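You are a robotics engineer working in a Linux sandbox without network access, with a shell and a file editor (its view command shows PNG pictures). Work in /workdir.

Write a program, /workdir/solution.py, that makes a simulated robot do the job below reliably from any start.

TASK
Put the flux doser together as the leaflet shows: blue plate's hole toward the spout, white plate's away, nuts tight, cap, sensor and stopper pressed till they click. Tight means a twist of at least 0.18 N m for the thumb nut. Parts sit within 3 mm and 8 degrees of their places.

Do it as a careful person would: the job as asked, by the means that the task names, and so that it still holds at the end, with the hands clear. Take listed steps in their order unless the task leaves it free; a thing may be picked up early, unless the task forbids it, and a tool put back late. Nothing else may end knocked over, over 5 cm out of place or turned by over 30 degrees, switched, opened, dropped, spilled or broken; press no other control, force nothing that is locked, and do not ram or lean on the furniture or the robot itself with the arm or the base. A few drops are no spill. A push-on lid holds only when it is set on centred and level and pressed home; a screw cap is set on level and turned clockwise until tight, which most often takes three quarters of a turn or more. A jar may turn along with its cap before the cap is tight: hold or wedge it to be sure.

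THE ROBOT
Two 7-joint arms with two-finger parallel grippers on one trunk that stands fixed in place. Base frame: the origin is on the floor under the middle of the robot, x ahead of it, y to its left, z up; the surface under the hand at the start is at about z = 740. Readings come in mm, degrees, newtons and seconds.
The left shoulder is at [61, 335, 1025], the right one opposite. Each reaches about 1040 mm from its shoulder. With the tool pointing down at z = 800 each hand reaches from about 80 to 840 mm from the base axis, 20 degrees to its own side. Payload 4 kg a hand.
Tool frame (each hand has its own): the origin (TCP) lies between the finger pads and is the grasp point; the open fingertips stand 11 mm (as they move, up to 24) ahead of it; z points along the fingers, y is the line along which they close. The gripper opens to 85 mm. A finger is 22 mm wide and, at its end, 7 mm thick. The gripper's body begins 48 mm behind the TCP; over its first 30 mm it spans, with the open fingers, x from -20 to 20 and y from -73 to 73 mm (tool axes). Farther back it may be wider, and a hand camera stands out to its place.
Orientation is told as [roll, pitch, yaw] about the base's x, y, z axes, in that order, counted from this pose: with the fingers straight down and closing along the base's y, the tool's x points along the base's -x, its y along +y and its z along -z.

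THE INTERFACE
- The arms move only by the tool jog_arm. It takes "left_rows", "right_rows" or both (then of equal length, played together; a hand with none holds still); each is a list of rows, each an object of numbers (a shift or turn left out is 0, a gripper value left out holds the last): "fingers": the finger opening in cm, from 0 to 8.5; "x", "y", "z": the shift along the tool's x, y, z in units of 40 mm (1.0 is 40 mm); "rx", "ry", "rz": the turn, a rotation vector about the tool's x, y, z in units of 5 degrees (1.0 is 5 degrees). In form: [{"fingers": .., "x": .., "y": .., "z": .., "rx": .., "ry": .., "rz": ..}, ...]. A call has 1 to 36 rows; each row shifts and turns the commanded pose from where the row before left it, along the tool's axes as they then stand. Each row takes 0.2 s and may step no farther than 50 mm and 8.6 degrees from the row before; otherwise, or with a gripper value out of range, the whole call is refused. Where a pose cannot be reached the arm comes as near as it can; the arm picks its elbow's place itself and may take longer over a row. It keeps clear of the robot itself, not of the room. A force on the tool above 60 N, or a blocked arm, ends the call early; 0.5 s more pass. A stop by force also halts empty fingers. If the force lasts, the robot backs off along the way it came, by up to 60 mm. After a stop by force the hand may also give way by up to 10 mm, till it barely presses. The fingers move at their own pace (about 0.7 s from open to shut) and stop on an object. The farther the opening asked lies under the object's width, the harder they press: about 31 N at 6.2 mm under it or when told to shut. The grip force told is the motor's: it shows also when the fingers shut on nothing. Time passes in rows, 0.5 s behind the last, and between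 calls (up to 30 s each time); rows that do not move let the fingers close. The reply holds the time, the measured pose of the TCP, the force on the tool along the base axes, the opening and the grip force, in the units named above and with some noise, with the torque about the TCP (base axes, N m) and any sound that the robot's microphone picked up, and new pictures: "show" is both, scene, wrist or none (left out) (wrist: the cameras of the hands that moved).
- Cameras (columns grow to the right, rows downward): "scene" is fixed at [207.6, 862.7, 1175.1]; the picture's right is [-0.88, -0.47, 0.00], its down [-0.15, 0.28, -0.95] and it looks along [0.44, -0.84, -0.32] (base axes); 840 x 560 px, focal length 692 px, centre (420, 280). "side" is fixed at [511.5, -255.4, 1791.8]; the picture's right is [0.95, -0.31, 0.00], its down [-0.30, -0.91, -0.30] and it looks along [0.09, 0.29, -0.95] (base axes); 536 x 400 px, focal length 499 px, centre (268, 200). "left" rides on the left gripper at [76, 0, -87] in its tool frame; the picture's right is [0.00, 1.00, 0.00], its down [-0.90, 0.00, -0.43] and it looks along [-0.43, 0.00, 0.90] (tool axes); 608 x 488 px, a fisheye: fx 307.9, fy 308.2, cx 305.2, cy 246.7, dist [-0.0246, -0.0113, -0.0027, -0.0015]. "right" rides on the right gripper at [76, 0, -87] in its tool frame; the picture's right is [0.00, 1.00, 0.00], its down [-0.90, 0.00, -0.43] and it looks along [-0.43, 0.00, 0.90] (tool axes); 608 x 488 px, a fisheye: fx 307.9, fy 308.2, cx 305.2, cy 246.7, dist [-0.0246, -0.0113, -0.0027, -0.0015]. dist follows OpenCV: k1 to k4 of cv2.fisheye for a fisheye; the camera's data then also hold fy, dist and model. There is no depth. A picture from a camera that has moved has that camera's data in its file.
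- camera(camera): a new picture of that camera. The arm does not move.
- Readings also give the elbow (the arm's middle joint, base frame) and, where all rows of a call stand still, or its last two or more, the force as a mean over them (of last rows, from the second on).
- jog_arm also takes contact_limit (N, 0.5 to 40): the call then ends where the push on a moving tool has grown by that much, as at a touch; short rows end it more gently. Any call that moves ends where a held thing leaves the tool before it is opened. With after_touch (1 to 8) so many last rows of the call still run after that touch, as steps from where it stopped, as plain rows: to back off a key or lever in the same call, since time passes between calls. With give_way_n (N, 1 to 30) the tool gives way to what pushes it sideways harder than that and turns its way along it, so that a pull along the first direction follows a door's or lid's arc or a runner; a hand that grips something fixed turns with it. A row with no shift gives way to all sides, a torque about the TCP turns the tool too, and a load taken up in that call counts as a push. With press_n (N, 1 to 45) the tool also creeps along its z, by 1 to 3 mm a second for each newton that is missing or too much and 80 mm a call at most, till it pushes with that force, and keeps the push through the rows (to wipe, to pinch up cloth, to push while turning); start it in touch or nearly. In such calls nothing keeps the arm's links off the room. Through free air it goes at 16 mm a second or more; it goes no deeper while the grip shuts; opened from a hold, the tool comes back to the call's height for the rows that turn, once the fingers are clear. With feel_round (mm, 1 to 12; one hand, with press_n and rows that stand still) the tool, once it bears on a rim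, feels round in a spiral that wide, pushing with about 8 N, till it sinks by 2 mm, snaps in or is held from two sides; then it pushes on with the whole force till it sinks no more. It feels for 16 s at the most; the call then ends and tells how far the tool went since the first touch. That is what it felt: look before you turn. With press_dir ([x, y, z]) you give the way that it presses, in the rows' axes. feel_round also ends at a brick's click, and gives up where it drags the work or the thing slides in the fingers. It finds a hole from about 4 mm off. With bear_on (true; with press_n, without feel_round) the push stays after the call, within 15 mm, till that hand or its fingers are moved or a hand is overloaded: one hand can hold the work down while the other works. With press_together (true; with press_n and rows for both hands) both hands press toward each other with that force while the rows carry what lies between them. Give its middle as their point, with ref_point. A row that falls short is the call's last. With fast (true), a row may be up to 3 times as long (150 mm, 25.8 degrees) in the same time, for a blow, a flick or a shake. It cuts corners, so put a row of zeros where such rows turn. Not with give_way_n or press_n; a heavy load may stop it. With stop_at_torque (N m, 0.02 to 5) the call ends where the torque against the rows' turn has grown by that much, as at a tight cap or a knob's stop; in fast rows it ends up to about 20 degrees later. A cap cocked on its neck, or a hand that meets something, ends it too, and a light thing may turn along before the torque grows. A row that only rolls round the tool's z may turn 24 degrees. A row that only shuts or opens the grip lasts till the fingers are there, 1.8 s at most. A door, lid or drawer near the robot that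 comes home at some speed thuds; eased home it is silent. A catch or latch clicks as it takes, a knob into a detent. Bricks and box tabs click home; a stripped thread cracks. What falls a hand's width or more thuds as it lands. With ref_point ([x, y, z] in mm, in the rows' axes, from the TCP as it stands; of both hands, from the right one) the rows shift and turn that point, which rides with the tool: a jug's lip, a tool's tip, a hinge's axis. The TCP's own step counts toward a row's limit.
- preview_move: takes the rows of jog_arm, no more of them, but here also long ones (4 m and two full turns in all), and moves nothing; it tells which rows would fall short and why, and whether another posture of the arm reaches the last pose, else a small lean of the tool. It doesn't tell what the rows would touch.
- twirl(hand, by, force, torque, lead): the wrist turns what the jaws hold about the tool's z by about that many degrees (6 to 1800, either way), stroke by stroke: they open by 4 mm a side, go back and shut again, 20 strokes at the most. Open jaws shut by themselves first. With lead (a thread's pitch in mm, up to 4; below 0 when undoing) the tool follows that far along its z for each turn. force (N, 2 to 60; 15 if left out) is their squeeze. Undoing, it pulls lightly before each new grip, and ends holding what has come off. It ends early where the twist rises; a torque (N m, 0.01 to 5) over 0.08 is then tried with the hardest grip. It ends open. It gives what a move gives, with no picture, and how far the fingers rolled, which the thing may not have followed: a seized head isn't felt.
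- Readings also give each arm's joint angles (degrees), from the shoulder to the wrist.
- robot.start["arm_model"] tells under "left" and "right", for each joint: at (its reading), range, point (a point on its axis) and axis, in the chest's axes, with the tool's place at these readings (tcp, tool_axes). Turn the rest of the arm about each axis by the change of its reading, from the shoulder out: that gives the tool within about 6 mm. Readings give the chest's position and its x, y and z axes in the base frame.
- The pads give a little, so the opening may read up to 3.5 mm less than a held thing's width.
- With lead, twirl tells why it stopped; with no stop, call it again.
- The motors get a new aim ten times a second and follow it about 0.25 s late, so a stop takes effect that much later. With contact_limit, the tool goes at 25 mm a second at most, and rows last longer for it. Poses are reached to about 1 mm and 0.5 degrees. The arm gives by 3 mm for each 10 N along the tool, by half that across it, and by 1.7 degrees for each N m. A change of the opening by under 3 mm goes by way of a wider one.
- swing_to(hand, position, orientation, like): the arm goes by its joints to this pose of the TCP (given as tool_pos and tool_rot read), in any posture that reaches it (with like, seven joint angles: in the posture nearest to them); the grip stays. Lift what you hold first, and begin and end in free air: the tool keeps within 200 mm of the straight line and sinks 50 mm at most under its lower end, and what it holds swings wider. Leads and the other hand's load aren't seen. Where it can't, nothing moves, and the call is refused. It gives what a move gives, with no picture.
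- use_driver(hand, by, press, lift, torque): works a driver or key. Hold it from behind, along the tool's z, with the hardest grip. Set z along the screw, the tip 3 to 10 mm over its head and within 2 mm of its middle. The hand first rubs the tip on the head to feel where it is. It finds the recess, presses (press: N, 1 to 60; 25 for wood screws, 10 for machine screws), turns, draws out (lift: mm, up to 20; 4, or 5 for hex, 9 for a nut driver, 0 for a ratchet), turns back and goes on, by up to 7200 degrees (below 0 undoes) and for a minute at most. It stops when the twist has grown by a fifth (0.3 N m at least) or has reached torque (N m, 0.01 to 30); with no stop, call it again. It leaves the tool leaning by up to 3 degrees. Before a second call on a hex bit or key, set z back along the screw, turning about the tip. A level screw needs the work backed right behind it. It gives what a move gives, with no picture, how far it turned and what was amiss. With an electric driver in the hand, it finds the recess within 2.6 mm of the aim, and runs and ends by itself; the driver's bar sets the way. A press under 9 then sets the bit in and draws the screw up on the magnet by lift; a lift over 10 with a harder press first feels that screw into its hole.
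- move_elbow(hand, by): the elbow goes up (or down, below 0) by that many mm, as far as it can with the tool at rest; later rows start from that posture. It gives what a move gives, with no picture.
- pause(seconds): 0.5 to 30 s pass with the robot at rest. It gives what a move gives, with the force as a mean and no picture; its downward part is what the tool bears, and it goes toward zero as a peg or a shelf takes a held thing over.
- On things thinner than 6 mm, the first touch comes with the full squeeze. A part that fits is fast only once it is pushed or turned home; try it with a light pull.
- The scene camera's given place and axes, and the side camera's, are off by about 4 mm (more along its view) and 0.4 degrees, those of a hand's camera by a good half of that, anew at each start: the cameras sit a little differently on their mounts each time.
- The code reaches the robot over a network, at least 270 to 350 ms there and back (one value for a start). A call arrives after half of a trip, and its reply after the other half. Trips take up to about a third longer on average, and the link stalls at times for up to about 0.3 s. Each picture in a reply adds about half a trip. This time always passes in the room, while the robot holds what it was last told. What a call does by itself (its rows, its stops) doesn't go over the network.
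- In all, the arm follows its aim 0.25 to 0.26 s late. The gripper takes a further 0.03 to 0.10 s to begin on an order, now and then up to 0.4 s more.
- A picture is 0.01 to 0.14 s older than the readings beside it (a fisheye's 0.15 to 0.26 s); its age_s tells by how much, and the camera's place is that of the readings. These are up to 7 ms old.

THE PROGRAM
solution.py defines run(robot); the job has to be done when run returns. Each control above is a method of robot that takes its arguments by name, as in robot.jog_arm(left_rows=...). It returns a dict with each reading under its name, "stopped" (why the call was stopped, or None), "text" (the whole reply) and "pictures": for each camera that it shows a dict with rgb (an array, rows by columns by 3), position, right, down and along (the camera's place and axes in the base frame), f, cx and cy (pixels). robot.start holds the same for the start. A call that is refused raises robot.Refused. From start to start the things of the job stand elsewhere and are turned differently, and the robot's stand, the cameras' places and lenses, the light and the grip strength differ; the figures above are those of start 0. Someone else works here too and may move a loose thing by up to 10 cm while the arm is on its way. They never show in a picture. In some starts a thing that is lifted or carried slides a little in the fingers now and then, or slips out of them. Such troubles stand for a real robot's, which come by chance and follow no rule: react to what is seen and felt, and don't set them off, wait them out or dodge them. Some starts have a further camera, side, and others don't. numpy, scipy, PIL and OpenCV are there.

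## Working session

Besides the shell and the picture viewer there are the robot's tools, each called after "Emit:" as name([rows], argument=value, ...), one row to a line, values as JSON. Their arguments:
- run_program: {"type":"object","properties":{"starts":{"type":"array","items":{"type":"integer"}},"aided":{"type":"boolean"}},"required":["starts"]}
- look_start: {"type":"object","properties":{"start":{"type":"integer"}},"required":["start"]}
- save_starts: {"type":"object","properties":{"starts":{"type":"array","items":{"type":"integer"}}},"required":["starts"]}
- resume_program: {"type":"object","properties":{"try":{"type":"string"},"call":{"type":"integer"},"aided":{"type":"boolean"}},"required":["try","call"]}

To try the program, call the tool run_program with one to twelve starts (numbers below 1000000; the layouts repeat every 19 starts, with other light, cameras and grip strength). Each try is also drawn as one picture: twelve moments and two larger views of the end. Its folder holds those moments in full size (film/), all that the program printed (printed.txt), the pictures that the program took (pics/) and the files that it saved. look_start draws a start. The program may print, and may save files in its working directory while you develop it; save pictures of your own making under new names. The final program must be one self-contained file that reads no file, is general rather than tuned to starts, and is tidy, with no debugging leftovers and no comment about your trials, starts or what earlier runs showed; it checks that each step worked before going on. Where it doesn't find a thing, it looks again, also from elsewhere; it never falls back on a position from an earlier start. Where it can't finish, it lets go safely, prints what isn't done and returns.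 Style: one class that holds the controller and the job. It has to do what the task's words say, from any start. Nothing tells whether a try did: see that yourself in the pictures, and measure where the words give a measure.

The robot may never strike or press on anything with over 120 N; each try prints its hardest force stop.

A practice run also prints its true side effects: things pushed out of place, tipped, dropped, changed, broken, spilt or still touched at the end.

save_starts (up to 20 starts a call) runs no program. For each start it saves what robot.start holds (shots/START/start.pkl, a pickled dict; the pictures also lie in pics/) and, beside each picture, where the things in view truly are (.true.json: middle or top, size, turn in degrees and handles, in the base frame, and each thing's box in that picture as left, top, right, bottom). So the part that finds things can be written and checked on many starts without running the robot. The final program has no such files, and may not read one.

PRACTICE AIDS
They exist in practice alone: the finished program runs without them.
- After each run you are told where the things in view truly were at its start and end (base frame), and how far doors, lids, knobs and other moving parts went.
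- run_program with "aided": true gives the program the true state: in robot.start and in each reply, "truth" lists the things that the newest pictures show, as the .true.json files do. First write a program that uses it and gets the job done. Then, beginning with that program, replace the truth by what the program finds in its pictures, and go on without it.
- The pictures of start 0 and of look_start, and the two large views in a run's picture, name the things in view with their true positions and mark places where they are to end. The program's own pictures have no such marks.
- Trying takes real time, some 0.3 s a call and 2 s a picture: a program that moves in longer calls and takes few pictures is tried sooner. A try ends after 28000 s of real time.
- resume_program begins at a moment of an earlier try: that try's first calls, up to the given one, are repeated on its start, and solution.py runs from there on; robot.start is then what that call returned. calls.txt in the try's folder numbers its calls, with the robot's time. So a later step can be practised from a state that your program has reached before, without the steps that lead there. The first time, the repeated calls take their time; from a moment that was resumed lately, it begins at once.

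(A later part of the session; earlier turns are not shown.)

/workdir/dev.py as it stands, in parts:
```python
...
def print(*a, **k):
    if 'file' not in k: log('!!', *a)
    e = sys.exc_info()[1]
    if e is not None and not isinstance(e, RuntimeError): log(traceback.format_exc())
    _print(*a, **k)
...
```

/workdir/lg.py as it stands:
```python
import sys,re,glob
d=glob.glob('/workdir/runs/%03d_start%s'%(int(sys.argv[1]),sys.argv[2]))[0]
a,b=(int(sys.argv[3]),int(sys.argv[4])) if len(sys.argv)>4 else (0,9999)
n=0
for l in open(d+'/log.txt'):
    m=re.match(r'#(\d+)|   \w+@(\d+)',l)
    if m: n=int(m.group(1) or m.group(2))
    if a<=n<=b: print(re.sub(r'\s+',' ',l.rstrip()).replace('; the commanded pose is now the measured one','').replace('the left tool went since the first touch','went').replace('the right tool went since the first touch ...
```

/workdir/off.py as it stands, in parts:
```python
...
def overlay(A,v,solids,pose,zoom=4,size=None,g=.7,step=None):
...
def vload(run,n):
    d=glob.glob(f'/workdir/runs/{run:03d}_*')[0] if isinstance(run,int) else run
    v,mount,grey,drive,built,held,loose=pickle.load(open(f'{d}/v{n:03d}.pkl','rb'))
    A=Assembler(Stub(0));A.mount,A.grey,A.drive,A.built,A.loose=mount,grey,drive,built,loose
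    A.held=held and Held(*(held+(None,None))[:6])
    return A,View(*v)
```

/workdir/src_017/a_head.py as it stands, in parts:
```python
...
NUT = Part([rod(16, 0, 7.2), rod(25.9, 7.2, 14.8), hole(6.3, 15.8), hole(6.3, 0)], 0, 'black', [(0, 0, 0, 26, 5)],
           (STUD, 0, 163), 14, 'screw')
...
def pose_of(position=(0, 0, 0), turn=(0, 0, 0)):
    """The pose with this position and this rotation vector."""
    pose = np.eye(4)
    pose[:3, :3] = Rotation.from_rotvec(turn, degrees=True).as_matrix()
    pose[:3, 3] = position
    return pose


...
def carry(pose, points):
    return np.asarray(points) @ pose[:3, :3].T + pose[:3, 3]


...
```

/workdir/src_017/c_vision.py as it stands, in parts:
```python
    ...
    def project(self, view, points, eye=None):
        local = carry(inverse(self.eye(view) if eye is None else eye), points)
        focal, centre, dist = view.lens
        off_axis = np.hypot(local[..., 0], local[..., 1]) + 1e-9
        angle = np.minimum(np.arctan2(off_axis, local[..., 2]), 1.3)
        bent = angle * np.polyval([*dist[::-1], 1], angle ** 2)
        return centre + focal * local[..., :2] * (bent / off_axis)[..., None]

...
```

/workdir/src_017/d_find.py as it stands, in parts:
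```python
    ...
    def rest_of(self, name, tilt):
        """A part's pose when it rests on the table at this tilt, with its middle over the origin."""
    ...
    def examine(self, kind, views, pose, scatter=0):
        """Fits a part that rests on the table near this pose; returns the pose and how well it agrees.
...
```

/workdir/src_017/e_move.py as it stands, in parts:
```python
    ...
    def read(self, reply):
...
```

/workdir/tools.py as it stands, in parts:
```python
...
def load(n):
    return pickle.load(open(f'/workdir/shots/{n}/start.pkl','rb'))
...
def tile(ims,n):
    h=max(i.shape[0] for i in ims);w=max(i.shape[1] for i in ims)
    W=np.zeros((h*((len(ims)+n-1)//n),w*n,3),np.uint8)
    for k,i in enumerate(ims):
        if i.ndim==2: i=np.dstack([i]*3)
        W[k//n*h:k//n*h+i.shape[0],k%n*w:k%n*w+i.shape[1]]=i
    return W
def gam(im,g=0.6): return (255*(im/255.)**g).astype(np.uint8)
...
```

```bash
cd /workdir && python3 lg.py 17 99 203 235; echo ======; python3 lg.py 17 96 180 226; cat off.py
```

```text
#203 621 jog r rows=1 599.2 -234.5 768.6 / 0.2 0.1 -165.0 w26.0
######## drop second nut at row 10 of 15
#204 626 jog r rows=14 395.7 43.1 959.5 / 0.2 0.1 -130.1 w0.1 heard: thud
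!! Trouble: the second nut slipped out of the fingers.
#205 627 jog r rows=4 393.9 43.1 986.4 / 0.2 0.1 -130.2 w10.1
#206 632 jog r rows=17 378.4 -401.9 1078.6 / 0.0 -0.1 -44.9 w10.1
#207 636 jog l rows=15 436.8 33.3 967.2 / 0.0 0.2 51.5 w85.1
 drive@208 True [-0.11 0.7 ] -0.58 shares [0.7] 0.7 off [-0.1 0.
#209 639 jog l rows=3 437.7 35.7 967.3 / 0.0 0.2 51.5 w85.1
 drive@210 True [ 0.21 -0.49] -0.02 shares [0.69] 0.69 off [-0.3 0.5
 seated@210 0.18 col 0.01 TRUE second nut off [ 87.9 -16. 0.6] tilt 0
#211 644 jog l rows=15 377.6 397.0 1081.2 / 0.2 0.1 45.2 w85.1
#212 648 jog r rows=13 600.8 -233.4 966.0 / -0.2 0.2 -79.5 w84.6
 detect@213 second nut 0 0.61 [ 424.97 -160.12] TRUE second nut off [-4. 1.1 -0.4] tilt 180
 detect@213 second nut 47 0.63 [ 417.69 -162.55] TRUE second nut off [-2.6 1.9 -3.6] tilt 180
 detect@213 second nut 90 0.34 [ 755.67 -127.53] TRUE second nut off [-336.8 -23.3 -4.9] tilt 180
 detect@213 second nut 180 0.46 [ 424.43 -160.1 ] TRUE second nut off [-3.4 1.1 0.6] tilt 180
== pick second nut 0.0 right [ 0. 0. 28.7 0. 0. 0. ] at [ 424.97 -160.12 740. ] tilt 0
#214 655 jog r rows=15 425.4 -160.1 834.4 / 0.0 0.3 -150.1 w44.4
 close@215 [-1.12 1.15] 0.0 score 0.46 TRUE second nut off [-2.8 -0. -0.4] tilt 180
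 close@215 [-2.12 -0.88] 0.0 score 0.63 TRUE second nut off [-0.7 0.8 0.6] tilt 180
!! Trouble: the second nut lies differently than it seemed.
#216 658 jog r rows=4 425.1 -160.4 859.8 / 0.0 0.3 -150.1 w54.4
#217 663 jog r rows=19 381.8 -399.9 1079.8 / 0.0 0.1 -45.1 w54.4
#218 666 jog l rows=15 437.4 35.9 965.8 / 0.1 0.0 82.0 w85.1
 drive@219 True [-0.13 0.01] 0.09 shares [0.68] 0.68 off [-0.2 0.5
== pick second nut 48.5 left [-14.29 0. -7.64 180. -60. 180. ] at [ 421.72 -159.85 755.8 ] tilt 180 to [ 431.84 -161.05 752.95] tilt 89
#220 678 jog l rows=24 410.5 -166.2 829.0 / -0.1 59.9 -150.0 w44.5 q 88 70 22 59 36 77 -122
 close@221 [-0.16 0.58] 0.0 score 0.56 TRUE second nut off [-0.6 0.3 0.6] tilt 180
 close@221 [-1.72 -1.02] 0.0 score 0.64 TRUE second nut off [ 1.2 1.3 -0.4] tilt 180
!! Trouble: the second nut lies differently than it seemed.
#222 681 jog l rows=4 411.4 -164.9 854.9 / -0.1 59.9 -150.0 w54.3 q 88 67 22 60 36 77 -121
#223 689 jog l rows=32 437.6 35.4 964.0 / -0.2 -0.1 21.6 w85.4
 drive@224 True [ 0.51 -0.16] -0.06 shares [0.59] 0.59 off [-0.7 0.7
== pick second nut 0.0 right [ 0. 0. 28.7 0. 0. 0. ] at [ 419.84 -160.29 740. ] tilt 0
#225 694 jog l rows=15 377.9 401.6 1080.3 / -0.1 0.1 44.9 w85.4
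#226 699 jog r rows=19 420.4 -159.5 832.9 / 0.1 0.0 -150.0 w44.5
 close@227 [3.38 1.54] 0.0 score 0.49 TRUE second nut off [-2.2 -0.3 -0.4] tilt 180
 close@227 [-1.79 -1.17] 0.0 score 0.63 TRUE second nut off [-0.4 0.9 0.6] tilt 180
!! Trouble: the second nut lies differently than it seemed.
#228 702 jog r rows=4 420.0 -159.1 857.5 / 0.1 0.0 -150.0 w54.3
#229 706 jog r rows=19 380.0 -399.5 1080.3 / 0.0 0.0 -45.2 w54.3
#230 710 jog l rows=15 439.2 34.7 962.9 / 0.0 -0.3 51.7 w85.4
 drive@231 True [-0.49 0.39] -0.01 shares [0.69] 0.69 off [-0.2 0.3
== pick second nut 48.5 left [-14.29 0. -7.64 180. -60. 180. ] at [ 421.42 -159.92 755.8 ] tilt 180 to [ 431.84 -161.05 752.95] tilt 89
#232 723 jog l rows=28 410.2 -167.3 828.9 / -0.2 60.2 -150.1 w44.7 q 87 70 20 58 37 78 -123
 close@233 [0.16 0.73] 0.0 score 0.58 TRUE second nut off [-0.6 0.2 0.6] tilt 180
 close@233 [-1.58 -1. ] 0.0 score 0.66 TRUE second nut off [ 1. 1.2 -0.4] tilt 180
!! Trouble: the second nut lies differently than it seemed.
#234 726 jog l rows=4 411.8 -168.2 855.1 / -0.1 60.1 -150.1 w55.2 q 87 67 21 58 37 79 -121
#235 732 jog l rows=24 438.8 36.0 966.0 / 0.2 0.0 81.6 w85.3
======
 detect@180 first nut 0 0.70 [626.05 -71.51] TRUE first nut off [-1.1 1.5 -0.4] tilt 180
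 detect@180 first nut 47 0.65 [629.61 -64.46] TRUE first nut off [-1.9 -0. -3.6] tilt 180
 detect@180 first nut 90 0.39 [ 516.66 -201.16] TRUE first nut off [101. 135.2 -4.9] tilt 180
 detect@180 first nut 180 0.68 [626.3 -69.8] TRUE first nut off [-1.3 -0.2 0.6] tilt 180
== pick first nut 0.1 right [ 0. 0. 28.7 0. 0. 0. ] at [626.05 -71.51 740. ] tilt 0
#181 565 jog r rows=14 625.8 -71.0 948.1 / 0.0 0.0 -150.2 w43.6
#182 570 jog r rows=12 imit=8 625.7 -71.7 834.3 / 0.0 0.0 -150.2 w43.6
 close@183 [2.97 3.67] 0.0 score 0.39 TRUE first nut off [-4. -2.2 -0.4] tilt 180
 close@183 [-2.73 -1.82] 0.0 score 0.62 TRUE first nut off [-1.3 -0.3 0.6] tilt 180
!! Trouble: the first nut lies differently than it seemed.
#184 573 jog r rows=4 625.8 -71.5 859.8 / 0.0 0.1 -150.2 w54.3
#185 577 jog r rows=14 492.3 -133.3 965.2 / -0.1 0.1 -94.5 w84.8
 drive@186 True [0.43 0.04] -0.33 shares [0.57] 0.57 off [-1.6 -0.3
== pick first nut 48.5 right [-14.29 0. -7.64 180. -60. 180. ] at [626.29 -69.66 755.8 ] tilt 180 to [661.05 -68.16 752.95] tilt 89
#187 586 jog r rows=13 630.2 -83.2 947.8 / 0.2 59.7 -74.8 w44.4 q -6 59 -12 57 -46 84 117
#188 593 jog r rows=12 imit=8 629.9 -83.3 829.1 / 0.1 60.2 -74.9 w44.4 q -6 69 -12 59 -46 78 126
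 close@189 [-0.54 0.42] -0.0 score 0.55 TRUE first nut off [-0.8 -0.8 0.6] tilt 180
 close@189 [ 0.63 -2.17] -0.0 score 0.53 TRUE first nut off [-1.4 1.4 -0.4] tilt 180
!! Trouble: the first nut lies differently than it seemed.
#190 596 jog r rows=4 630.3 -82.9 853.3 / 0.0 60.2 -74.9 w54.4 q -6 67 -12 59 -46 79 124
#191 601 jog r rows=17 493.2 -131.9 964.5 / 0.0 0.0 -34.7 w85.3
 drive@192 True [-0.27 -0.02] -0.13 shares [0.49] 0.49 off [-1.3 -0.3
== pick first nut 0.1 right [ 0. 0. 28.7 0. 0. 0. ] at [626.38 -71.41 740. ] tilt 0
#193 614 jog r rows=20 625.8 -71.9 947.5 / -0.1 -0.2 -149.8 w43.9
#194 619 jog r rows=12 imit=8 626.1 -72.0 833.9 / -0.1 -0.1 -150.2 w43.9
 close@195 [1.74 2.75] -0.0 score 0.44 TRUE first nut off [-3.1 -1.3 -0.4] tilt 180
 close@195 [-1.67 -0.92] -0.0 score 0.63 TRUE first nut off [-1.5 -0.4 0.6] tilt 180
!! Trouble: the first nut lies differently than it seemed.
#196 622 jog r rows=4 626.3 -71.9 859.1 / -0.1 -0.1 -150.2 w53.7
#197 627 jog r rows=18 491.9 -132.8 964.6 / 0.0 0.1 -64.9 w85.0
 drive@198 True [0.06 0.17] 0.53 shares [0.5] 0.5 off [-1.4 -0.5
== pick first nut 48.5 right [-14.29 0. -7.64 180. -60. 180. ] at [626.45 -69.58 755.8 ] tilt 180 to [661.05 -68.16 752.95] tilt 89
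#199 640 jog r rows=13 629.2 -84.1 948.4 / 0.2 60.0 -74.9 w44.0 q -5 58 -10 58 -48 85 118
#200 646 jog r rows=12 imit=8 629.9 -83.5 827.8 / 0.4 59.9 -74.7 w44.0 q -5 69 -11 59 -47 78 127
 close@201 [-0.6 0.35] 0.0 score 0.56 TRUE first nut off [-0.9 -0.8 0.6] tilt 180
 close@201 [ 0.53 -2.17] 0.0 score 0.54 TRUE first nut off [-1.4 1.4 -0.4] tilt 180
!! Trouble: the first nut lies differently than it seemed.
#202 649 jog r rows=4 629.5 -83.0 853.0 / 0.4 59.9 -74.7 w53.9 q -5 66 -10 59 -48 79 125
#203 653 jog r rows=16 492.4 -132.4 964.8 / 0.0 -0.2 -94.9 w85.1
 drive@204 True [ 0.4 -0.32] -0.38 shares [0.55] 0.55 off [-1.8 -0.1
== pick first nut 0.1 right [ 0. 0. 28.7 0. 0. 0. ] at [626.38 -71.4 740. ] tilt 0
#205 659 jog r rows=12 625.8 -71.5 948.2 / -0.2 0.0 -149.8 w43.6
#206 665 jog r rows=12 imit=8 626.1 -71.2 834.8 / -0.2 0.1 -149.8 w43.6
 close@207 [1.67 2.63] 0.0 score 0.44 TRUE first nut off [-3. -1.2 -0.4] tilt 180
 close@207 [-1.59 -0.95] 0.0 score 0.63 TRUE first nut off [-1.5 -0.3 0.6] tilt 180
!! Trouble: the first nut lies differently than it seemed.
#208 667 jog r rows=4 625.7 -71.0 861.0 / -0.2 0.2 -149.7 w53.3
#209 673 jog r rows=22 492.8 -132.3 963.7 / 0.1 0.0 -35.2 w85.1
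 drive@210 True [-0.17 0.04] -0.09 shares [0.49] 0.5 off [-1.6 -0.2
== pick first nut 48.5 right [-14.29 0. -7.64 180. -60. 180. ] at [626.46 -69.72 755.8 ] tilt 180 to [661.05 -68.16 752.95] tilt 89
#211 690 jog r rows=14 630.1 -83.2 947.6 / 0.1 60.1 -75.0 w44.5 q -6 59 -12 58 -47 84 117
#212 695 jog r rows=12 imit=8 629.6 -82.6 828.1 / 0.2 60.2 -75.0 w44.5 q -6 69 -11 59 -47 78 127
 close@213 [-0.45 0.35] 0.0 score 0.55 TRUE first nut off [-1. -0.6 0.6] tilt 180
 close@213 [ 0.5 -2.14] 0.0 score 0.51 TRUE first nut off [-1.5 1.5 -0.4] tilt 180
#214 700 jog r rows=7 imit=5 629.5 -82.3 764.1 / 0.2 60.1 -75.0 w44.5 q -6 76 -11 57 -47 75 130
#215 701 jog r rows=1 630.3 -82.6 764.8 / 0.4 60.0 -74.8 w25.0 q -6 76 -11 57 -47 75 130
#216 706 jog r rows=20 656.0 -60.0 935.9 / 0.2 -30.2 -60.0 w25.0
#217 712 jog r rows=14 imit=8 656.5 -59.6 796.7 / 0.2 -30.0 -60.0 w25.0
 held@218 moved [-0.8 0.83 -0.02] [ 0. 0. -0.] shares 0.52 0.53 TRUE first nut off [-1.3 0.8 0.8] tilt 90 own tilt 90.0
#219 716 jog r rows=10 imit=3 655.4 -60.3 766.3 / 0.1 -30.0 -60.0 w25.0 TOUCH 10
#220 718 jog r rows=6 655.7 -60.2 830.8 / 0.1 -30.0 -59.7 w35.6
== pick first nut 39.1 right [-17.49 0. 22.47 0. 65. 180. ] at [661.05 -68.16 752.95] tilt 89 to [665. -75. 740.] tilt 0
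#221 727 jog r rows=33 671.9 -87.9 835.7 / 0.1 -24.6 119.7 w44.4
 close@222 [-0.6 -0.35] 0.2 score 0.61 TRUE first nut off [-0.7 0.8 0.1] tilt 90
#223 731 jog r rows=8 imit=5 671.8 -87.3 770.3 / 0.0 -25.0 120.3 w44.4
#224 732 jog r rows=1 671.9 -87.3 770.5 / 0.0 -25.0 120.3 w25.2
#225 738 jog r rows=25 665.4 -92.4 943.3 / -0.6 65.0 -90.5 w25.2 q -9 57 -10 68 -59 74 121
#226 745 jog r rows=16 imit=8 664.9 -92.9 792.1 / 0.3 65.2 -89.7 w25.2 q -9 72 -11 67 -60 68 134
from tools import *
import time
def build(parts='abcdefg'):
    return ''.join(open(f).read() for f in sorted(glob.glob('/workdir/src/*.py')) if f.split('/')[-1][0] in parts)
exec(build())
R0=np.diag([-1.,1,-1])
def toolpose(p,r):
    T=np.eye(4);T[:3,:3]=Rotation.from_euler('xyz',r,degrees=True).as_matrix()@R0;T[:3,3]=p;return T
class Stub:
    def __init__(s,n=0): s.start=load(n%19)
NAMES={'doser drive':'drive','outlet plate':'blue plate','pocket wheel':'wheel','wheel housing':'housing','inlet plate':'white plate','stirrer':'stirrer','shaft cap':'cap','barrel':'barrel','bottle holder':'holder','thumb nut':'first nut','dust stopper':'stopper','level sensor':'sensor'}
def tpose(t):
    T=pose_of((*t['centre'][:2],740),(0,0,t['yaw']))
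    return T@pose_of((0,-15.5,0)) if t['name']=='bottle holder' else T
def setup(n):
    A=Assembler(Stub(n)); shots,T=data(n)
    V=[(tag,A.view_of(h,pic,toolpose(p,r),85)) for tag,h,pic,p,r in shots]
    for h in SIDES: A.grey[h]=np.median([A.table_colour(v) for t,v in V if v.hand==h],0)
    P={}
    for t in T:
        if t['name'] in NAMES:
            l=P.setdefault(NAMES[t['name']],[])
            if all(length(q[:2,3]-tpose(t)[:2,3])>5 for q in l): l.append(tpose(t))
    return A,V,P
def overlay(A,v,solids,pose,zoom=4,size=None,g=.7,step=None):
    eye=A.eye(v)[:3,3]
    L,D=A.outline(solids,carry(inverse(pose),eye),step or 2.*length(eye-pose[:3,3])/308); P=carry(pose,L); k=A.in_sight(v,P); px=A.project(v,P)
    c=(px.min(0)+px.max(0))/2
    size=size or 400
    if zoom is None: zoom=size/((px.max(0)-px.min(0)).max()+20)
    M=np.array([[zoom,0,size/2-zoom*c[0]],[0,zoom,size/2-zoom*c[1]]])
    im=gam(cv2.warpAffine(v.image,M,(size,size),flags=cv2.INTER_CUBIC),g).copy()
    for p,kk in zip(px,k):
        q=(M@np.r_[p,1]); cv2.circle(im,(int(q[0]*16+8),int(q[1]*16+8)),12,(255,0,255) if kk else (0,255,255),-1,cv2.LINE_AA,4)
    return im
def calibrated(n):
    A,V,P=setup(n)
    for h in ('left','right'):
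        vs=[v for t,v in V if v.hand==h and (t=='drive' or length(v.camera[:2,3]-P['drive'][0][:2,3])<260)]
        if vs: A.fit(PARTS['drive'].solids,vs,P['drive'][0],(5,5,.5,0,0,3),(8,6,4,2.5,1.5),calibrate=True)
    return A,V,P
def vload(run,n):
    d=glob.glob(f'/workdir/runs/{run:03d}_*')[0] if isinstance(run,int) else run
    v,mount,grey,drive,built,held,loose=pickle.load(open(f'{d}/v{n:03d}.pkl','rb'))
    A=Assembler(Stub(0));A.mount,A.grey,A.drive,A.built,A.loose=mount,grey,drive,built,loose
    A.held=held and Held(*(held+(None,None))[:6])
    return A,View(*v)
```

```bash
cd /workdir && export OMP_NUM_THREADS=1 OPENBLAS_NUM_THREADS=1 && cat tools.py | head -40; cat > t34.py <<'E'
from off import *
ims=[]
for st,n in ((99,213),(99,215),(99,221),(96,183),(96,189)):
    d=f'runs/017_start{st}'
    A,v=vload(d,n); T=pickle.load(open(f'{d}/t{n:03d}.pkl','rb'))
    t=min([t for t in T if 'nut' in t['name']],key=lambda t:t['centre'][2])
    c=[t for t in T if 'nut' in t['name'] and t.get('tilt',0)>170][0]
    row=[]
    for tilt in (0,180):
        p=pose_of((*c['centre'][:2],0))@A.rest_of('first nut',tilt)
        p,s=A.examine('first nut',[v],p,4); print(st,n,tilt,round(s,2))
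        row.append(overlay(A,v,NUT.solids,p,None,300,step=2.5))
    ims.append(np.vstack(row))
cv2.imwrite('o.png',np.hstack(ims)[...,::-1])
E
python3 t34.py
```

```text
import pickle,json,glob,numpy as np,cv2
from PIL import Image
def load(n):
    return pickle.load(open(f'/workdir/shots/{n}/start.pkl','rb'))
def truth(n):
    out={}
    for f in glob.glob(f'/workdir/shots/{n}/pics/*.true.json'):
        for t in json.load(open(f))['things']:
            out[(t['name'],tuple(t['centre']))]=t
    return list(out.values())
np.set_printoptions(suppress=True,precision=2,linewidth=160)
def proj(c,P):
    P=np.asarray(P,float)-c['position']
    x=P@c['right'];y=P@c['down'];z=P@c['along']
    if 'dist' not in c: return np.stack([c['cx']+c['f']*x/z,c['cy']+c['f']*y/z],-1)
    r=np.hypot(x,y);th=np.arctan2(r,z);k=c['dist'];t2=th*th
    td=th*(1+t2*(k[0]+t2*(k[1]+t2*(k[2]+t2*k[3]))))
    s=td/np.maximum(r,1e-9)
    return np.stack([c['cx']+c['f']*x*s,c['cy']+c['fy']*y*s],-1)
def plane(c,o,u,v,a,b,res):
    A,Bb=np.meshgrid(np.arange(a[0],a[1],res)+res/2,np.arange(b[0],b[1],res)+res/2)
    P=np.array(o,float)+A[...,None]*np.array(u,float)+Bb[...,None]*np.array(v,float)
    m=proj(c,P).astype(np.float32)
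    return cv2.remap(c['rgb'],m[...,0],m[...,1],cv2.INTER_CUBIC)
def save(name,im): cv2.imwrite('/workdir/pics/'+name+'.png',np.ascontiguousarray(im[...,::-1]) if im.ndim==3 else im)
def tile(ims,n):
    h=max(i.shape[0] for i in ims);w=max(i.shape[1] for i in ims)
    W=np.zeros((h*((len(ims)+n-1)//n),w*n,3),np.uint8)
    for k,i in enumerate(ims):
        if i.ndim==2: i=np.dstack([i]*3)
        W[k//n*h:k//n*h+i.shape[0],k%n*w:k%n*w+i.shape[1]]=i
    return W
def gam(im,g=0.6): return (255*(im/255.)**g).astype(np.uint8)
def data(n):
    return pickle.load(open(glob.glob(f'/workdir/runs/00[567]_start{n}/data.pkl')[0],'rb'))
99 213 0 0.65
99 213 180 0.77
99 215 0 0.45
99 215 180 0.63
99 221 0 0.63
99 221 180 0.56
96 183 0 0.46
96 183 180 0.63
96 189 0 0.52
96 189 180 0.56
```

View /workdir/o.png

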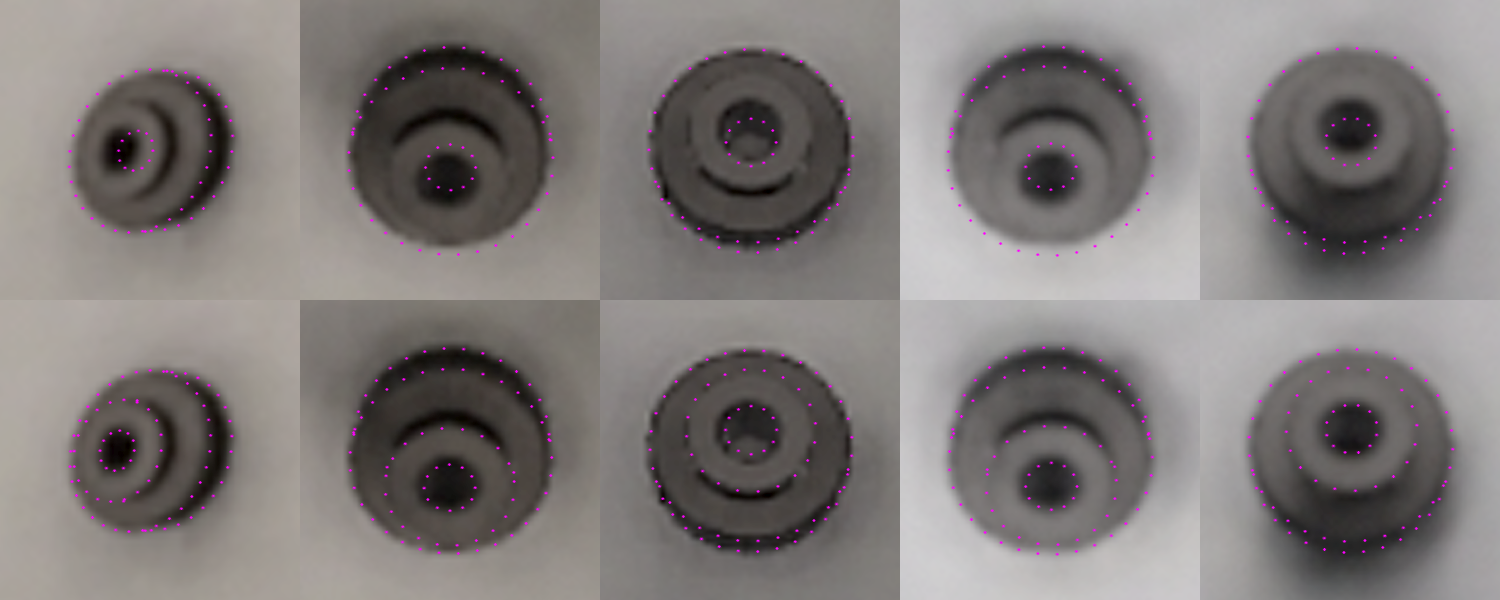

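```bash
cd /workdir && cat > t35.py <<'E'
import sys,glob,re,pickle,numpy as np
run=int(sys.argv[1])
key={'blue plate': 'outlet', 'white plate': 'inlet', 'wheel': 'pocket', 'first nut': 'nut', 'second nut': 'nut'}
for d in sorted(glob.glob('runs/%03d_start*'%run),key=lambda d:int(d.split('start')[1])):
    L=open(d+'/log.txt').read().split('\n'); n=0; cur=None; print('--',d.split('start')[1])
    tr=[];t=0;t0=0;drop=None
    for i,l in enumerate(L):
        m=re.match(r'#(\d+) (\d+) \w+ \w (.*)',l)
        if m: n=int(m.group(1)); t=int(m.group(2)); last=m.group(3)
        if l.startswith('!! Trouble'):
            tr.append(re.sub(r'the (first |second |blue |white )?\w+ ','',l[12:],1)[:22]+'@%d'%n)
            if 'slipped' in l and not drop: drop=re.findall(r'(-?\d+)\.\d ',last)[:3]
        if l.startswith('CHECKPOINT'):
            if tr: print('  ',l[11:].split(' cpu')[0],'%ds'%(t-t0),drop,'|',', '.join(tr[:6]),len(tr))
            tr=[];t0=t;drop=None
    if tr: print('   TIMEOUT',drop,', '.join(tr[:6]),len(tr))
E
python3 t35.py 17
```

```text
-- 89
   blue plate True 66 96s ['486', '143', '837'] | slipped out of the fin@50 1
   housing True 99 71s ['642', '111', '953'] | slipped out of the fin@83 1
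   stirrer True 133 62s ['628', '121', '952'] | slipped out of the fin@115 1
   TIMEOUT ['629', '5', '961'] slipped out of the fin@208, is not where it was.@251, is not where it was.@290, is nowhere to be seen.@324, is nowhere to be seen.@358, is nowhere to be seen.@394 11
-- 90
   stirrer True 126 52s ['696', '180', '954'] | slipped out of the fin@111 1
   barrel True 163 79s ['623', '10', '975'] | slipped out of the fin@145 1
   holder True 192 85s None | is not where it was.@175 1
   second nut True 292 274s ['656', '132', '960'] | slipped out of the fin@222, lies differently than @232, lies differently than @240 3
   stopper True 349 111s ['678', '-195', '850'] | slipped out of the fin@320 1
   TIMEOUT ['702', '93', '970'] slipped out of the fin@355, cannot be gripped wher@367, is nowhere to be seen.@400, cannot be gripped wher@408, is nowhere to be seen.@442, is nowhere to be seen.@476 8
-- 91
   wheel True 79 68s ['540', '192', '951'] | slipped out of the fin@61 1
   holder True 196 176s ['565', '64', '958'] | slipped out of the fin@142 1
   first nut True 235 140s ['415', '74', '943'] | slipped out of the fin@202 1
   TIMEOUT ['566', '48', '961'] slipped out of the fin@242, is nowhere to be seen.@283, cannot be gripped wher@325, is nowhere to be seen.@360, is nowhere to be seen.@396, is nowhere to be seen.@432 10
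-- 92
   blue plate True 66 90s ['476', '19', '954'] | slipped out of the fin@49 1
   housing True 99 72s None | missed the housing.@82 1
   white plate True 120 56s ['666', '126', '920'] | slipped out of the fin@105 1
   cap True 151 27s ['536', '142', '955'] | slipped out of the fin@146 1
   second nut True 259 191s ['532', '94', '958'] | slipped out of the fin@216 1
   TIMEOUT ['535', '138', '957'] slipped out of the fin@281, is nowhere to be seen.@322, is nowhere to be seen.@365, is nowhere to be seen.@407, is nowhere to be seen.@451, is nowhere to be seen.@494 8
-- 93
   blue plate True 67 94s ['602', '71', '954'] | slipped out of the fin@50 1
   wheel True 92 73s ['495', '-2', '951'] | slipped out of the fin@74 1
   stirrer True 125 33s ['564', '-26', '954'] | slipped out of the fin@120 1
   barrel True 149 34s ['563', '-28', '976'] | slipped out of the fin@144 1
   holder True 205 169s None | does not show on its s@158, is nowhere to be seen.@199 2
   second nut True 281 202s None | is not where it was.@240 1
   TIMEOUT None does not come level.@346 1
-- 94
   wheel True 75 51s None | missed the wheel.@60 1
   housing True 85 22s ['563', '84', '952'] | slipped out of the fin@80 1
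   white plate False 328 821s None | does not go in.@96, does not go in.@119, does not go in.@139, does not go in.@159, does not go in.@182, does not go in.@204 12
-- 95
   blue plate True 74 131s ['431', '225', '812'] | slipped out of the fin@51 1
   housing True 125 123s ['632', '29', '953'] | slipped out of the fin@92 1
   white plate True 149 85s ['640', '88', '949'] | slipped out of the fin@131 1
   barrel True 194 77s ['799', '-198', '1029'] | slipped out of the fin@178 1
   second nut True 299 239s ['586', '52', '957'] | slipped out of the fin@239 1
   sensor True 361 101s ['578', '-42', '968'] | slipped out of the fin@332 1
-- 96
   housing True 99 104s ['684', '242', '856'] | slipped out of the fin@71 1
   white plate True 122 73s ['636', '34', '845'] | slipped out of the fin@106 1
   barrel True 158 35s ['490', '-133', '973'] | slipped out of the fin@153 1
   first nut True 261 349s ['586', '-162', '956'] | slipped out of the fin@175, lies differently than @182, lies differently than @188, lies differently than @194, lies differently than @200, lies differently than @206 6
   stopper True 367 149s ['492', '-132', '970'] | slipped out of the fin@323, slipped out of the fin@349 2
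   sensor True 398 87s None | does not go in.@379 1
-- 97
   wheel True 73 51s None | missed the wheel.@58 1
   housing True 96 74s ['609', '-19', '954'] | slipped out of the fin@79 1
   holder True 183 123s ['568', '-92', '936'] | slipped out of the fin@149, slipped out of the fin@163 2
   first nut True 281 374s ['551', '31', '953'] | slipped out of the fin@188, slipped out of the fin@216, lies differently than @225 3
   TIMEOUT ['566', '147', '961'] slipped out of the fin@288, something is in at the@334, is not where it was.@342, is nowhere to be seen.@374, is not where it was.@385, something is in at the@423 9
-- 98
   wheel True 77 63s ['663', '210', '865'] | slipped out of the fin@62 1
   barrel True 169 109s ['587', '-1', '973'] | is not where it was.@134, slipped out of the fin@149 2
   holder True 199 103s ['636', '-116', '964'] | slipped out of the fin@176 1
   first nut False 527 969s ['654', '4', '964'] | slipped out of the fin@205, is nowhere to be seen.@246, cannot be gripped wher@262, is nowhere to be seen.@297, is nowhere to be seen.@334, is nowhere to be seen.@369 12
-- 99
   wheel True 81 76s ['612', '-34', '923'] | slipped out of the fin@63 1
   housing True 93 34s ['452', '33', '957'] | slipped out of the fin@88 1
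   holder True 171 98s ['636', '-308', '850'] | slipped out of the fin@143, missed the holder.@154 2
   second nut False 275 265s ['395', '43', '959'] | slipped out of the fin@204, lies differently than @214, lies differently than @220, lies differently than @226, lies differently than @232, lies differently than @238 12
-- 100
   blue plate False 370 817s ['564', '32', '953'] | slipped out of the fin@50, cannot be gripped wher@57, cannot be gripped wher@62, is nowhere to be seen.@95, is nowhere to be seen.@129, is nowhere to be seen.@164 12/workdir/t35.py:11: DeprecationWarning: 'count' is passed as positional argument
  tr.append(re.sub(r'the (first |second |blue |white )?\w+ ','',l[12:],1)[:22]+'@%d'%n)
```

```bash
cd /workdir && cat t32.py; python3 t32.py 2>&1 | cut -c1-230 | tail -40
```

```text
from off import *
import re
for d in sorted(glob.glob('runs/01[4-9]_start*')+glob.glob('runs/02*_start*')):
    L=open(d+'/log.txt').read().split('\n')
    for i,l in enumerate(L):
        if 'slipped out' not in l: continue
        k=re.search('the (.*) slipped',l).group(1); n=int(re.match(r'#(\d+)',L[i-1]).group(1)) if L[i-1].startswith('#') else None
        if n is None: continue
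        pk=[x for x in L[:i] if x.startswith('== pick')][-1]; at=np.array(re.search(r'at \[(.*?)\]',pk).group(1).split(),float)
        ns=[m for m in sorted(int(f[-7:-4]) for f in glob.glob(d+'/t*.pkl')) if m>n][:8]; T=[]
        for m in ns:
            T=[t for t in pickle.load(open(f'{d}/t{m:03d}.pkl','rb')) if NAMES.get(t['name'])==k.replace('second','first') and t['centre'][2]<900]
            if T: break
        A,_=vload(d,ns[0]) if ns else (None,None)
        print(d[5:8],d[-2:],k,'relay' if ' to ' in pk else '',re.search(r'rows=\d+',L[i-1]).group(0),re.findall(r'row \d+',L[i-1]),'from',at[:2].round(),'drive',A and A.drive[:2,3].round(),'landed',[(t['centre'],t.get('tilt',0)) for t in T])
017 91 wheel  rows=11 [] from [491. 422.] drive [564.  93.] landed [([527.0, 249.0, 746.0], 0)]
017 91 holder  rows=17 [] from [ 572. -164.] drive [564.  94.] landed [([364.0, 191.0, 747.0], 180)]
017 91 first nut  rows=8 [] from [358.  50.] drive [565.  93.] landed [([451.0, -115.0, 748.0], 0), ([357.0, 49.0, 748.0], 0)]
017 91 second nut  rows=12 [] from [ 451. -116.] drive [564.  94.] landed [([443.0, -11.0, 754.0], 143)]
017 92 blue plate  rows=9 [] from [431. -37.] drive [537. 138.] landed [([432.0, -35.0, 745.0], 0)]
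017 92 white plate  rows=12 ['row 8'] from [754. 102.] drive [537. 138.] landed [([744.0, 110.0, 748.0], 0)]
017 92 cap  rows=16 [] from [794. 235.] drive [536. 138.] landed [([537.0, 137.0, 860.0], 0)]
017 92 second nut  rows=17 [] from [ 746. -279.] drive [536. 138.] landed [([570.0, 29.0, 748.0], 0)]
017 92 stopper  rows=14 [] from [523. -47.] drive [536. 138.] landed []
017 93 blue plate  rows=9 [] from [620. 150.] drive [563. -28.] landed [([624.0, 106.0, 745.0], 0)]
017 93 wheel  rows=9 [] from [428.  18.] drive [563. -27.] landed [([458.0, 9.0, 746.0], 0)]
017 93 stirrer  rows=12 [] from [704. -31.] drive [563. -27.] landed [([577.0, 0.0, 846.0], 20)]
017 93 barrel  rows=14 [] from [ 344. -228.] drive [563. -27.] landed [([291.0, 43.0, 767.0], 0)]
017 94 housing  rows=17 [] from [483. 402.] drive [563.  95.] landed [([557.0, 154.0, 816.0], 22)]
017 95 blue plate relay rows=5 ['row 4'] from [800. 397.] drive [619. -35.] landed [([438.0, 209.0, 745.0], 0)]
017 95 housing  rows=18 [] from [650. 126.] drive [619. -35.] landed [([577.0, 77.0, 752.0], 167)]
017 95 white plate  rows=14 [] from [670. 268.] drive [619. -34.] landed [([646.0, 122.0, 748.0], 0)]
017 95 barrel relay rows=8 [] from [ 832. -193.] drive [619. -34.] landed [([815.0, -198.0, 767.0], 0)]
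017 95 second nut  rows=9 [] from [557. 148.] drive [619. -35.] landed [([568.0, 175.0, 748.0], 180)]
017 95 sensor  rows=12 [] from [459. -65.] drive [619. -35.] landed [([453.0, -102.0, 749.0], 90)]
017 96 housing relay rows=9 [] from [832. 229.] drive [ 492. -133.] landed [([787.0, 224.0, 746.0], 0)]
017 96 white plate  rows=33 ['row 13'] from [702. 110.] drive [ 492. -133.] landed [([672.0, 70.0, 748.0], 0)]
017 96 barrel  rows=14 [] from [ 430. -435.] drive [ 492. -133.] landed [([464.0, -172.0, 862.0], 0)]
017 96 first nut  rows=8 [] from [ 634. -208.] drive [ 493. -132.] landed [([625.0, -70.0, 748.0], 180), ([347.0, -253.0, 748.0], 0)]
017 96 stopper  rows=12 [] from [592.   7.] drive [ 492. -133.] landed [([480.0, 52.0, 752.0], 109)]
017 96 stopper  rows=13 ['row 8'] from [484.  45.] drive [ 492. -133.] landed [([485.0, 46.0, 755.0], 0)]
017 97 housing  rows=10 [] from [613. -64.] drive [570. 103.] landed [([601.0, -40.0, 746.0], 0)]
017 97 holder  rows=9 [] from [ 574. -226.] drive [569. 103.] landed [([584.0, -149.0, 747.0], 0)]
017 97 holder  rows=15 ['row 12'] from [ 569. -149.] drive [569. 103.] landed [([586.0, -93.0, 747.0], 0)]
017 97 first nut  rows=13 [] from [ 396. -222.] drive [570. 103.] landed [([604.0, -43.0, 748.0], 180), ([436.0, -150.0, 748.0], 0)]
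017 97 first nut relay rows=35 ['row 24'] from [609. -68.] drive [569. 103.] landed [([645.0, -39.0, 748.0], 180), ([436.0, -150.0, 748.0], 0)]
017 97 second nut  rows=14 [] from [ 437. -150.] drive [569. 103.] landed [([519.0, 83.0, 765.0], 90)]
017 98 wheel  rows=9 [] from [704. 370.] drive [613.  17.] landed [([688.0, 295.0, 746.0], 0)]
017 98 barrel  rows=10 [] from [481. -76.] drive [613.  17.] landed [([534.0, -83.0, 767.0], 0)]
017 98 holder  rows=11 [] from [ 699. -350.] drive [613.  17.] landed [([674.0, -196.0, 757.0], 13)]
017 98 first nut  rows=14 [] from [ 577. -155.] drive [613.  18.] landed [([357.0, -177.0, 748.0], 0)]
017 99 wheel  rows=9 [] from [709. -75.] drive [437.  35.] landed [([670.0, -54.0, 746.0], 0)]
017 99 housing  rows=14 [] from [645. 217.] drive [438.  35.] landed [([438.0, 36.0, 818.0], 0)]
017 99 holder  rows=7 [] from [ 648. -383.] drive [438.  35.] landed [([657.0, -392.0, 747.0], 0)]
017 99 second nut  rows=14 [] from [ 599. -234.] drive [438.  35.] landed [([421.0, -159.0, 748.0], 180)]
```

```bash
cd /workdir && ls runs/017_start94 | grep -v '^[vt][0-9]' | head -30; ls runs/017_start94/film | head -20; ls runs | tail -30
```

```text
calls.txt
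film
film.png
log.txt
pics
printed.txt
solution.py
state_328.pkl
state_335.pkl
state_44.pkl
state_56.pkl
state_75.pkl
state_85.pkl
00_0s.png
01_24s.png
02_86s.png
03_141s.png
04_188s.png
05_236s.png
06_347s.png
07_433s.png
08_546s.png
09_687s.png
10_955s.png
11_1082s.png
015_start71
015_start72
015_start73
015_start74
015_start75
015_start76
016_start77
016_start78
016_start79
016_start80
016_start81
016_start82
016_start83
016_start84
016_start85
016_start86
016_start87
016_start88
017_start100
017_start89
017_start90
017_start91
017_start92
017_start93
017_start94
017_start95
017_start96
017_start97
017_start98
017_start99
```

```bash
cd /workdir && python3 t32.py 2>&1 | cut -c1-230 | grep -v '^017'; grep -h 'row [0-9]' runs/01[2-7]*/log.txt | grep -v TOUCH | grep -iE 'left the|slip|held' | cut -c1-260 | head -8
```

```text
014 55 sensor  rows=17 ['row 15'] from [ 550. -165.] drive [563. -27.] landed [([429.0, -247.0, 749.0], 90)]
014 56 stirrer  rows=26 ['row 18'] from [752. 136.] drive [564.  96.] landed [([512.0, -8.0, 748.0], 0)]
014 57 stirrer  rows=18 ['row 10'] from [552. 291.] drive [618. -35.] landed [([512.0, 213.0, 748.0], 180)]
015 66 stirrer relay rows=10 ['row 6'] from [718. 214.] drive [647. -97.] landed [([785.0, 193.0, 748.0], 180)]
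015 67 blue plate  rows=20 ['row 11'] from [452.  69.] drive [ 577. -102.] landed [([459.0, 45.0, 745.0], 0)]
015 67 white plate  rows=23 ['row 15'] from [632. 124.] drive [ 577. -102.] landed [([613.0, 49.0, 748.0], 0)]
015 72 stirrer  rows=15 [] from [473. 339.] drive [564.  95.] landed [([250.0, 35.0, 748.0], 180)]
015 76 housing  rows=25 ['row 9'] from [649. 125.] drive [619. -35.] landed [([658.0, 122.0, 746.0], 0)]
015 76 white plate  rows=22 ['row 8'] from [670. 268.] drive [619. -34.] landed [([672.0, 265.0, 748.0], 0)]
015 76 barrel relay rows=15 [] from [ 832. -193.] drive [619. -35.] landed [([719.0, -250.0, 767.0], 0)]
016 78 stirrer  rows=14 ['row 6'] from [518. 283.] drive [569. 102.] landed [([526.0, 333.0, 748.0], 180)]
016 79 blue plate  rows=25 ['row 9'] from [387. 114.] drive [614.  17.] landed [([403.0, 123.0, 745.0], 0)]
016 79 second nut  rows=14 ['row 13'] from [ 357. -177.] drive [614.  17.] landed [([988.0, -664.0, 13.0], 90)]
016 87 white plate  rows=28 ['row 9'] from [654. -16.] drive [ 476. -199.] landed [([655.0, -22.0, 748.0], 0)]
016 87 sensor  rows=14 ['row 8'] from [ 611. -102.] drive [ 476. -199.] landed [([608.0, -104.0, 769.0], 0)]
#155 436 jog r rows=3 ss_n=10 ound=3 609.4 8.8 938.3 / 0.2 1.5 -153.5 w25.0 the right tool went since the first touch: [-2.1, -1.8, -7.8] | stopped in row 3 (right hand): it sank and bears again, or is held from two sides; the commanded pose is now the measure
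#193 637 jog r rows=3 ss_n=10 ound=3 625.0 -80.7 940.8 / 0.0 2.3 -153.7 w25.0 the right tool went since the first touch: [-1.9, -0.8, -3.8] | stopped in row 3 (right hand): it sank and bears again, or is held from two sides; the commanded pose is now the measu
#132 367 jog l rows=3 ss_n=10 ound=3 570.3 58.1 938.3 / -0.2 0.4 151.3 w25.3 the left tool went since the first touch: [-2.2, 1.0, -7.6] | stopped in row 3 (left hand): it sank and bears again, or is held from two sides; the commanded pose is now the measured 
#184 622 jog l rows=3 ss_n=10 ound=3 570.2 100.7 933.6 / -1.4 -3.8 121.2 w15.6 the left tool went since the first touch: [-1.9, 1.0, -9.3] | heard: snap | stopped in row 3 (left hand): it sank and bears again, or is held from two sides; the commanded pose is n
#152 433 jog r rows=3 ss_n=10 ound=3 618.3 -111.8 910.7 / 0.0 0.7 -147.5 w54.0 the right tool went since the first touch: [-0.6, -0.5, -14.7] | stopped in row 3 (right hand): it sank and bears again, or is held from two sides; the commanded pose is now the mea
#162 461 jog r rows=3 ss_n=10 ound=3 608.0 -119.2 937.5 / 0.4 0.8 -162.5 w25.3 the right tool went since the first touch: [0.9, 0.4, -0.9] | stopped in row 3 (right hand): it sank and bears again, or is held from two sides; the commanded pose is now the measur
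#134 388 jog r rows=3 ss_n=10 ound=3 507.0 -106.0 911.9 / 0.0 -0.7 -119.8 w54.0 the right tool went since the first touch: [0.3, 0.2, -14.6] | stopped in row 3 (right hand): it sank and bears again, or is held from two sides; the commanded pose is now the meas
#144 411 jog r rows=3 ss_n=10 ound=3 514.8 -94.2 938.5 / -0.1 0.1 -150.2 w25.0 the right tool went since the first touch: [-1.4, -0.1, -6.4] | stopped in row 3 (right hand): it sank and bears again, or is held from two sides; the commanded pose is now the meas
```

```bash
cd /workdir && export OMP_NUM_THREADS=1 OPENBLAS_NUM_THREADS=1 && cat > t36.py <<'E'
from off import *
import sys
cases=[(92,146),(92,281),(93,120),(94,80),(96,153),(97,288),(98,205),(99,88),(95,92),(90,355),(100,50),(91,242)]
ims=[]
for st,n0 in cases:
    d=f'runs/017_start{st}'
    ns=[m for m in sorted(int(f[-7:-4]) for f in glob.glob(d+'/v*.pkl')) if m>n0]
    A,v=vload(d,ns[0])
    c=A.project(v,carry(A.drive,[(0,0,70)]))[0].astype(int)
    im=cv2.warpAffine(v.image,np.float32([[1.1,0,200-1.1*c[0]],[0,1.1,200-1.1*c[1]]]),(400,400))
    im=gam(im,.7).copy(); cv2.putText(im,f'{st} {ns[0]}',(5,20),0,.6,(255,0,0),2); ims.append(im)
    print(st,ns[:8])
cv2.imwrite('o.png',tile(ims,4)[...,::-1])
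T=pickle.load(open('runs/017_start94/t%03d.pkl'%[m for m in sorted(int(f[-7:-4]) for f in glob.glob('runs/017_start94/v*.pkl')) if m>80][0],'rb'))
print([t for t in T if 'housing' in t['name']])
E
python3 t36.py
```

```text
92 [149, 151, 154, 159, 162, 164, 168, 171]
92 [284, 286, 290, 292, 295, 297, 299, 301]
93 [123, 125, 128, 133, 137, 141, 147, 149]
94 [83, 85, 88, 92, 100, 104, 106, 109]
96 [156, 158, 161, 165, 169, 172, 178, 180]
97 [291, 293, 296, 298, 301, 303, 305, 307]
98 [209, 211, 214, 216, 219, 221, 223, 225]
99 [91, 93, 95, 99, 103, 107, 112, 115]
95 [96, 98, 101, 104, 109, 113, 116, 120]
90 [358, 360, 362, 364, 366, 368, 371, 373]
100 [54, 56, 58, 61, 63, 66, 68, 70]
91 [246, 248, 251, 253, 256, 258, 260, 262]
[{'name': 'wheel housing', 'centre': [557.0, 154.0, 816.0], 'size': [112.0, 54.0, 12.0], 'yaw': -92.0, 'tilt': 22, 'foot_top_z': [788.0, 844.0]}]
```

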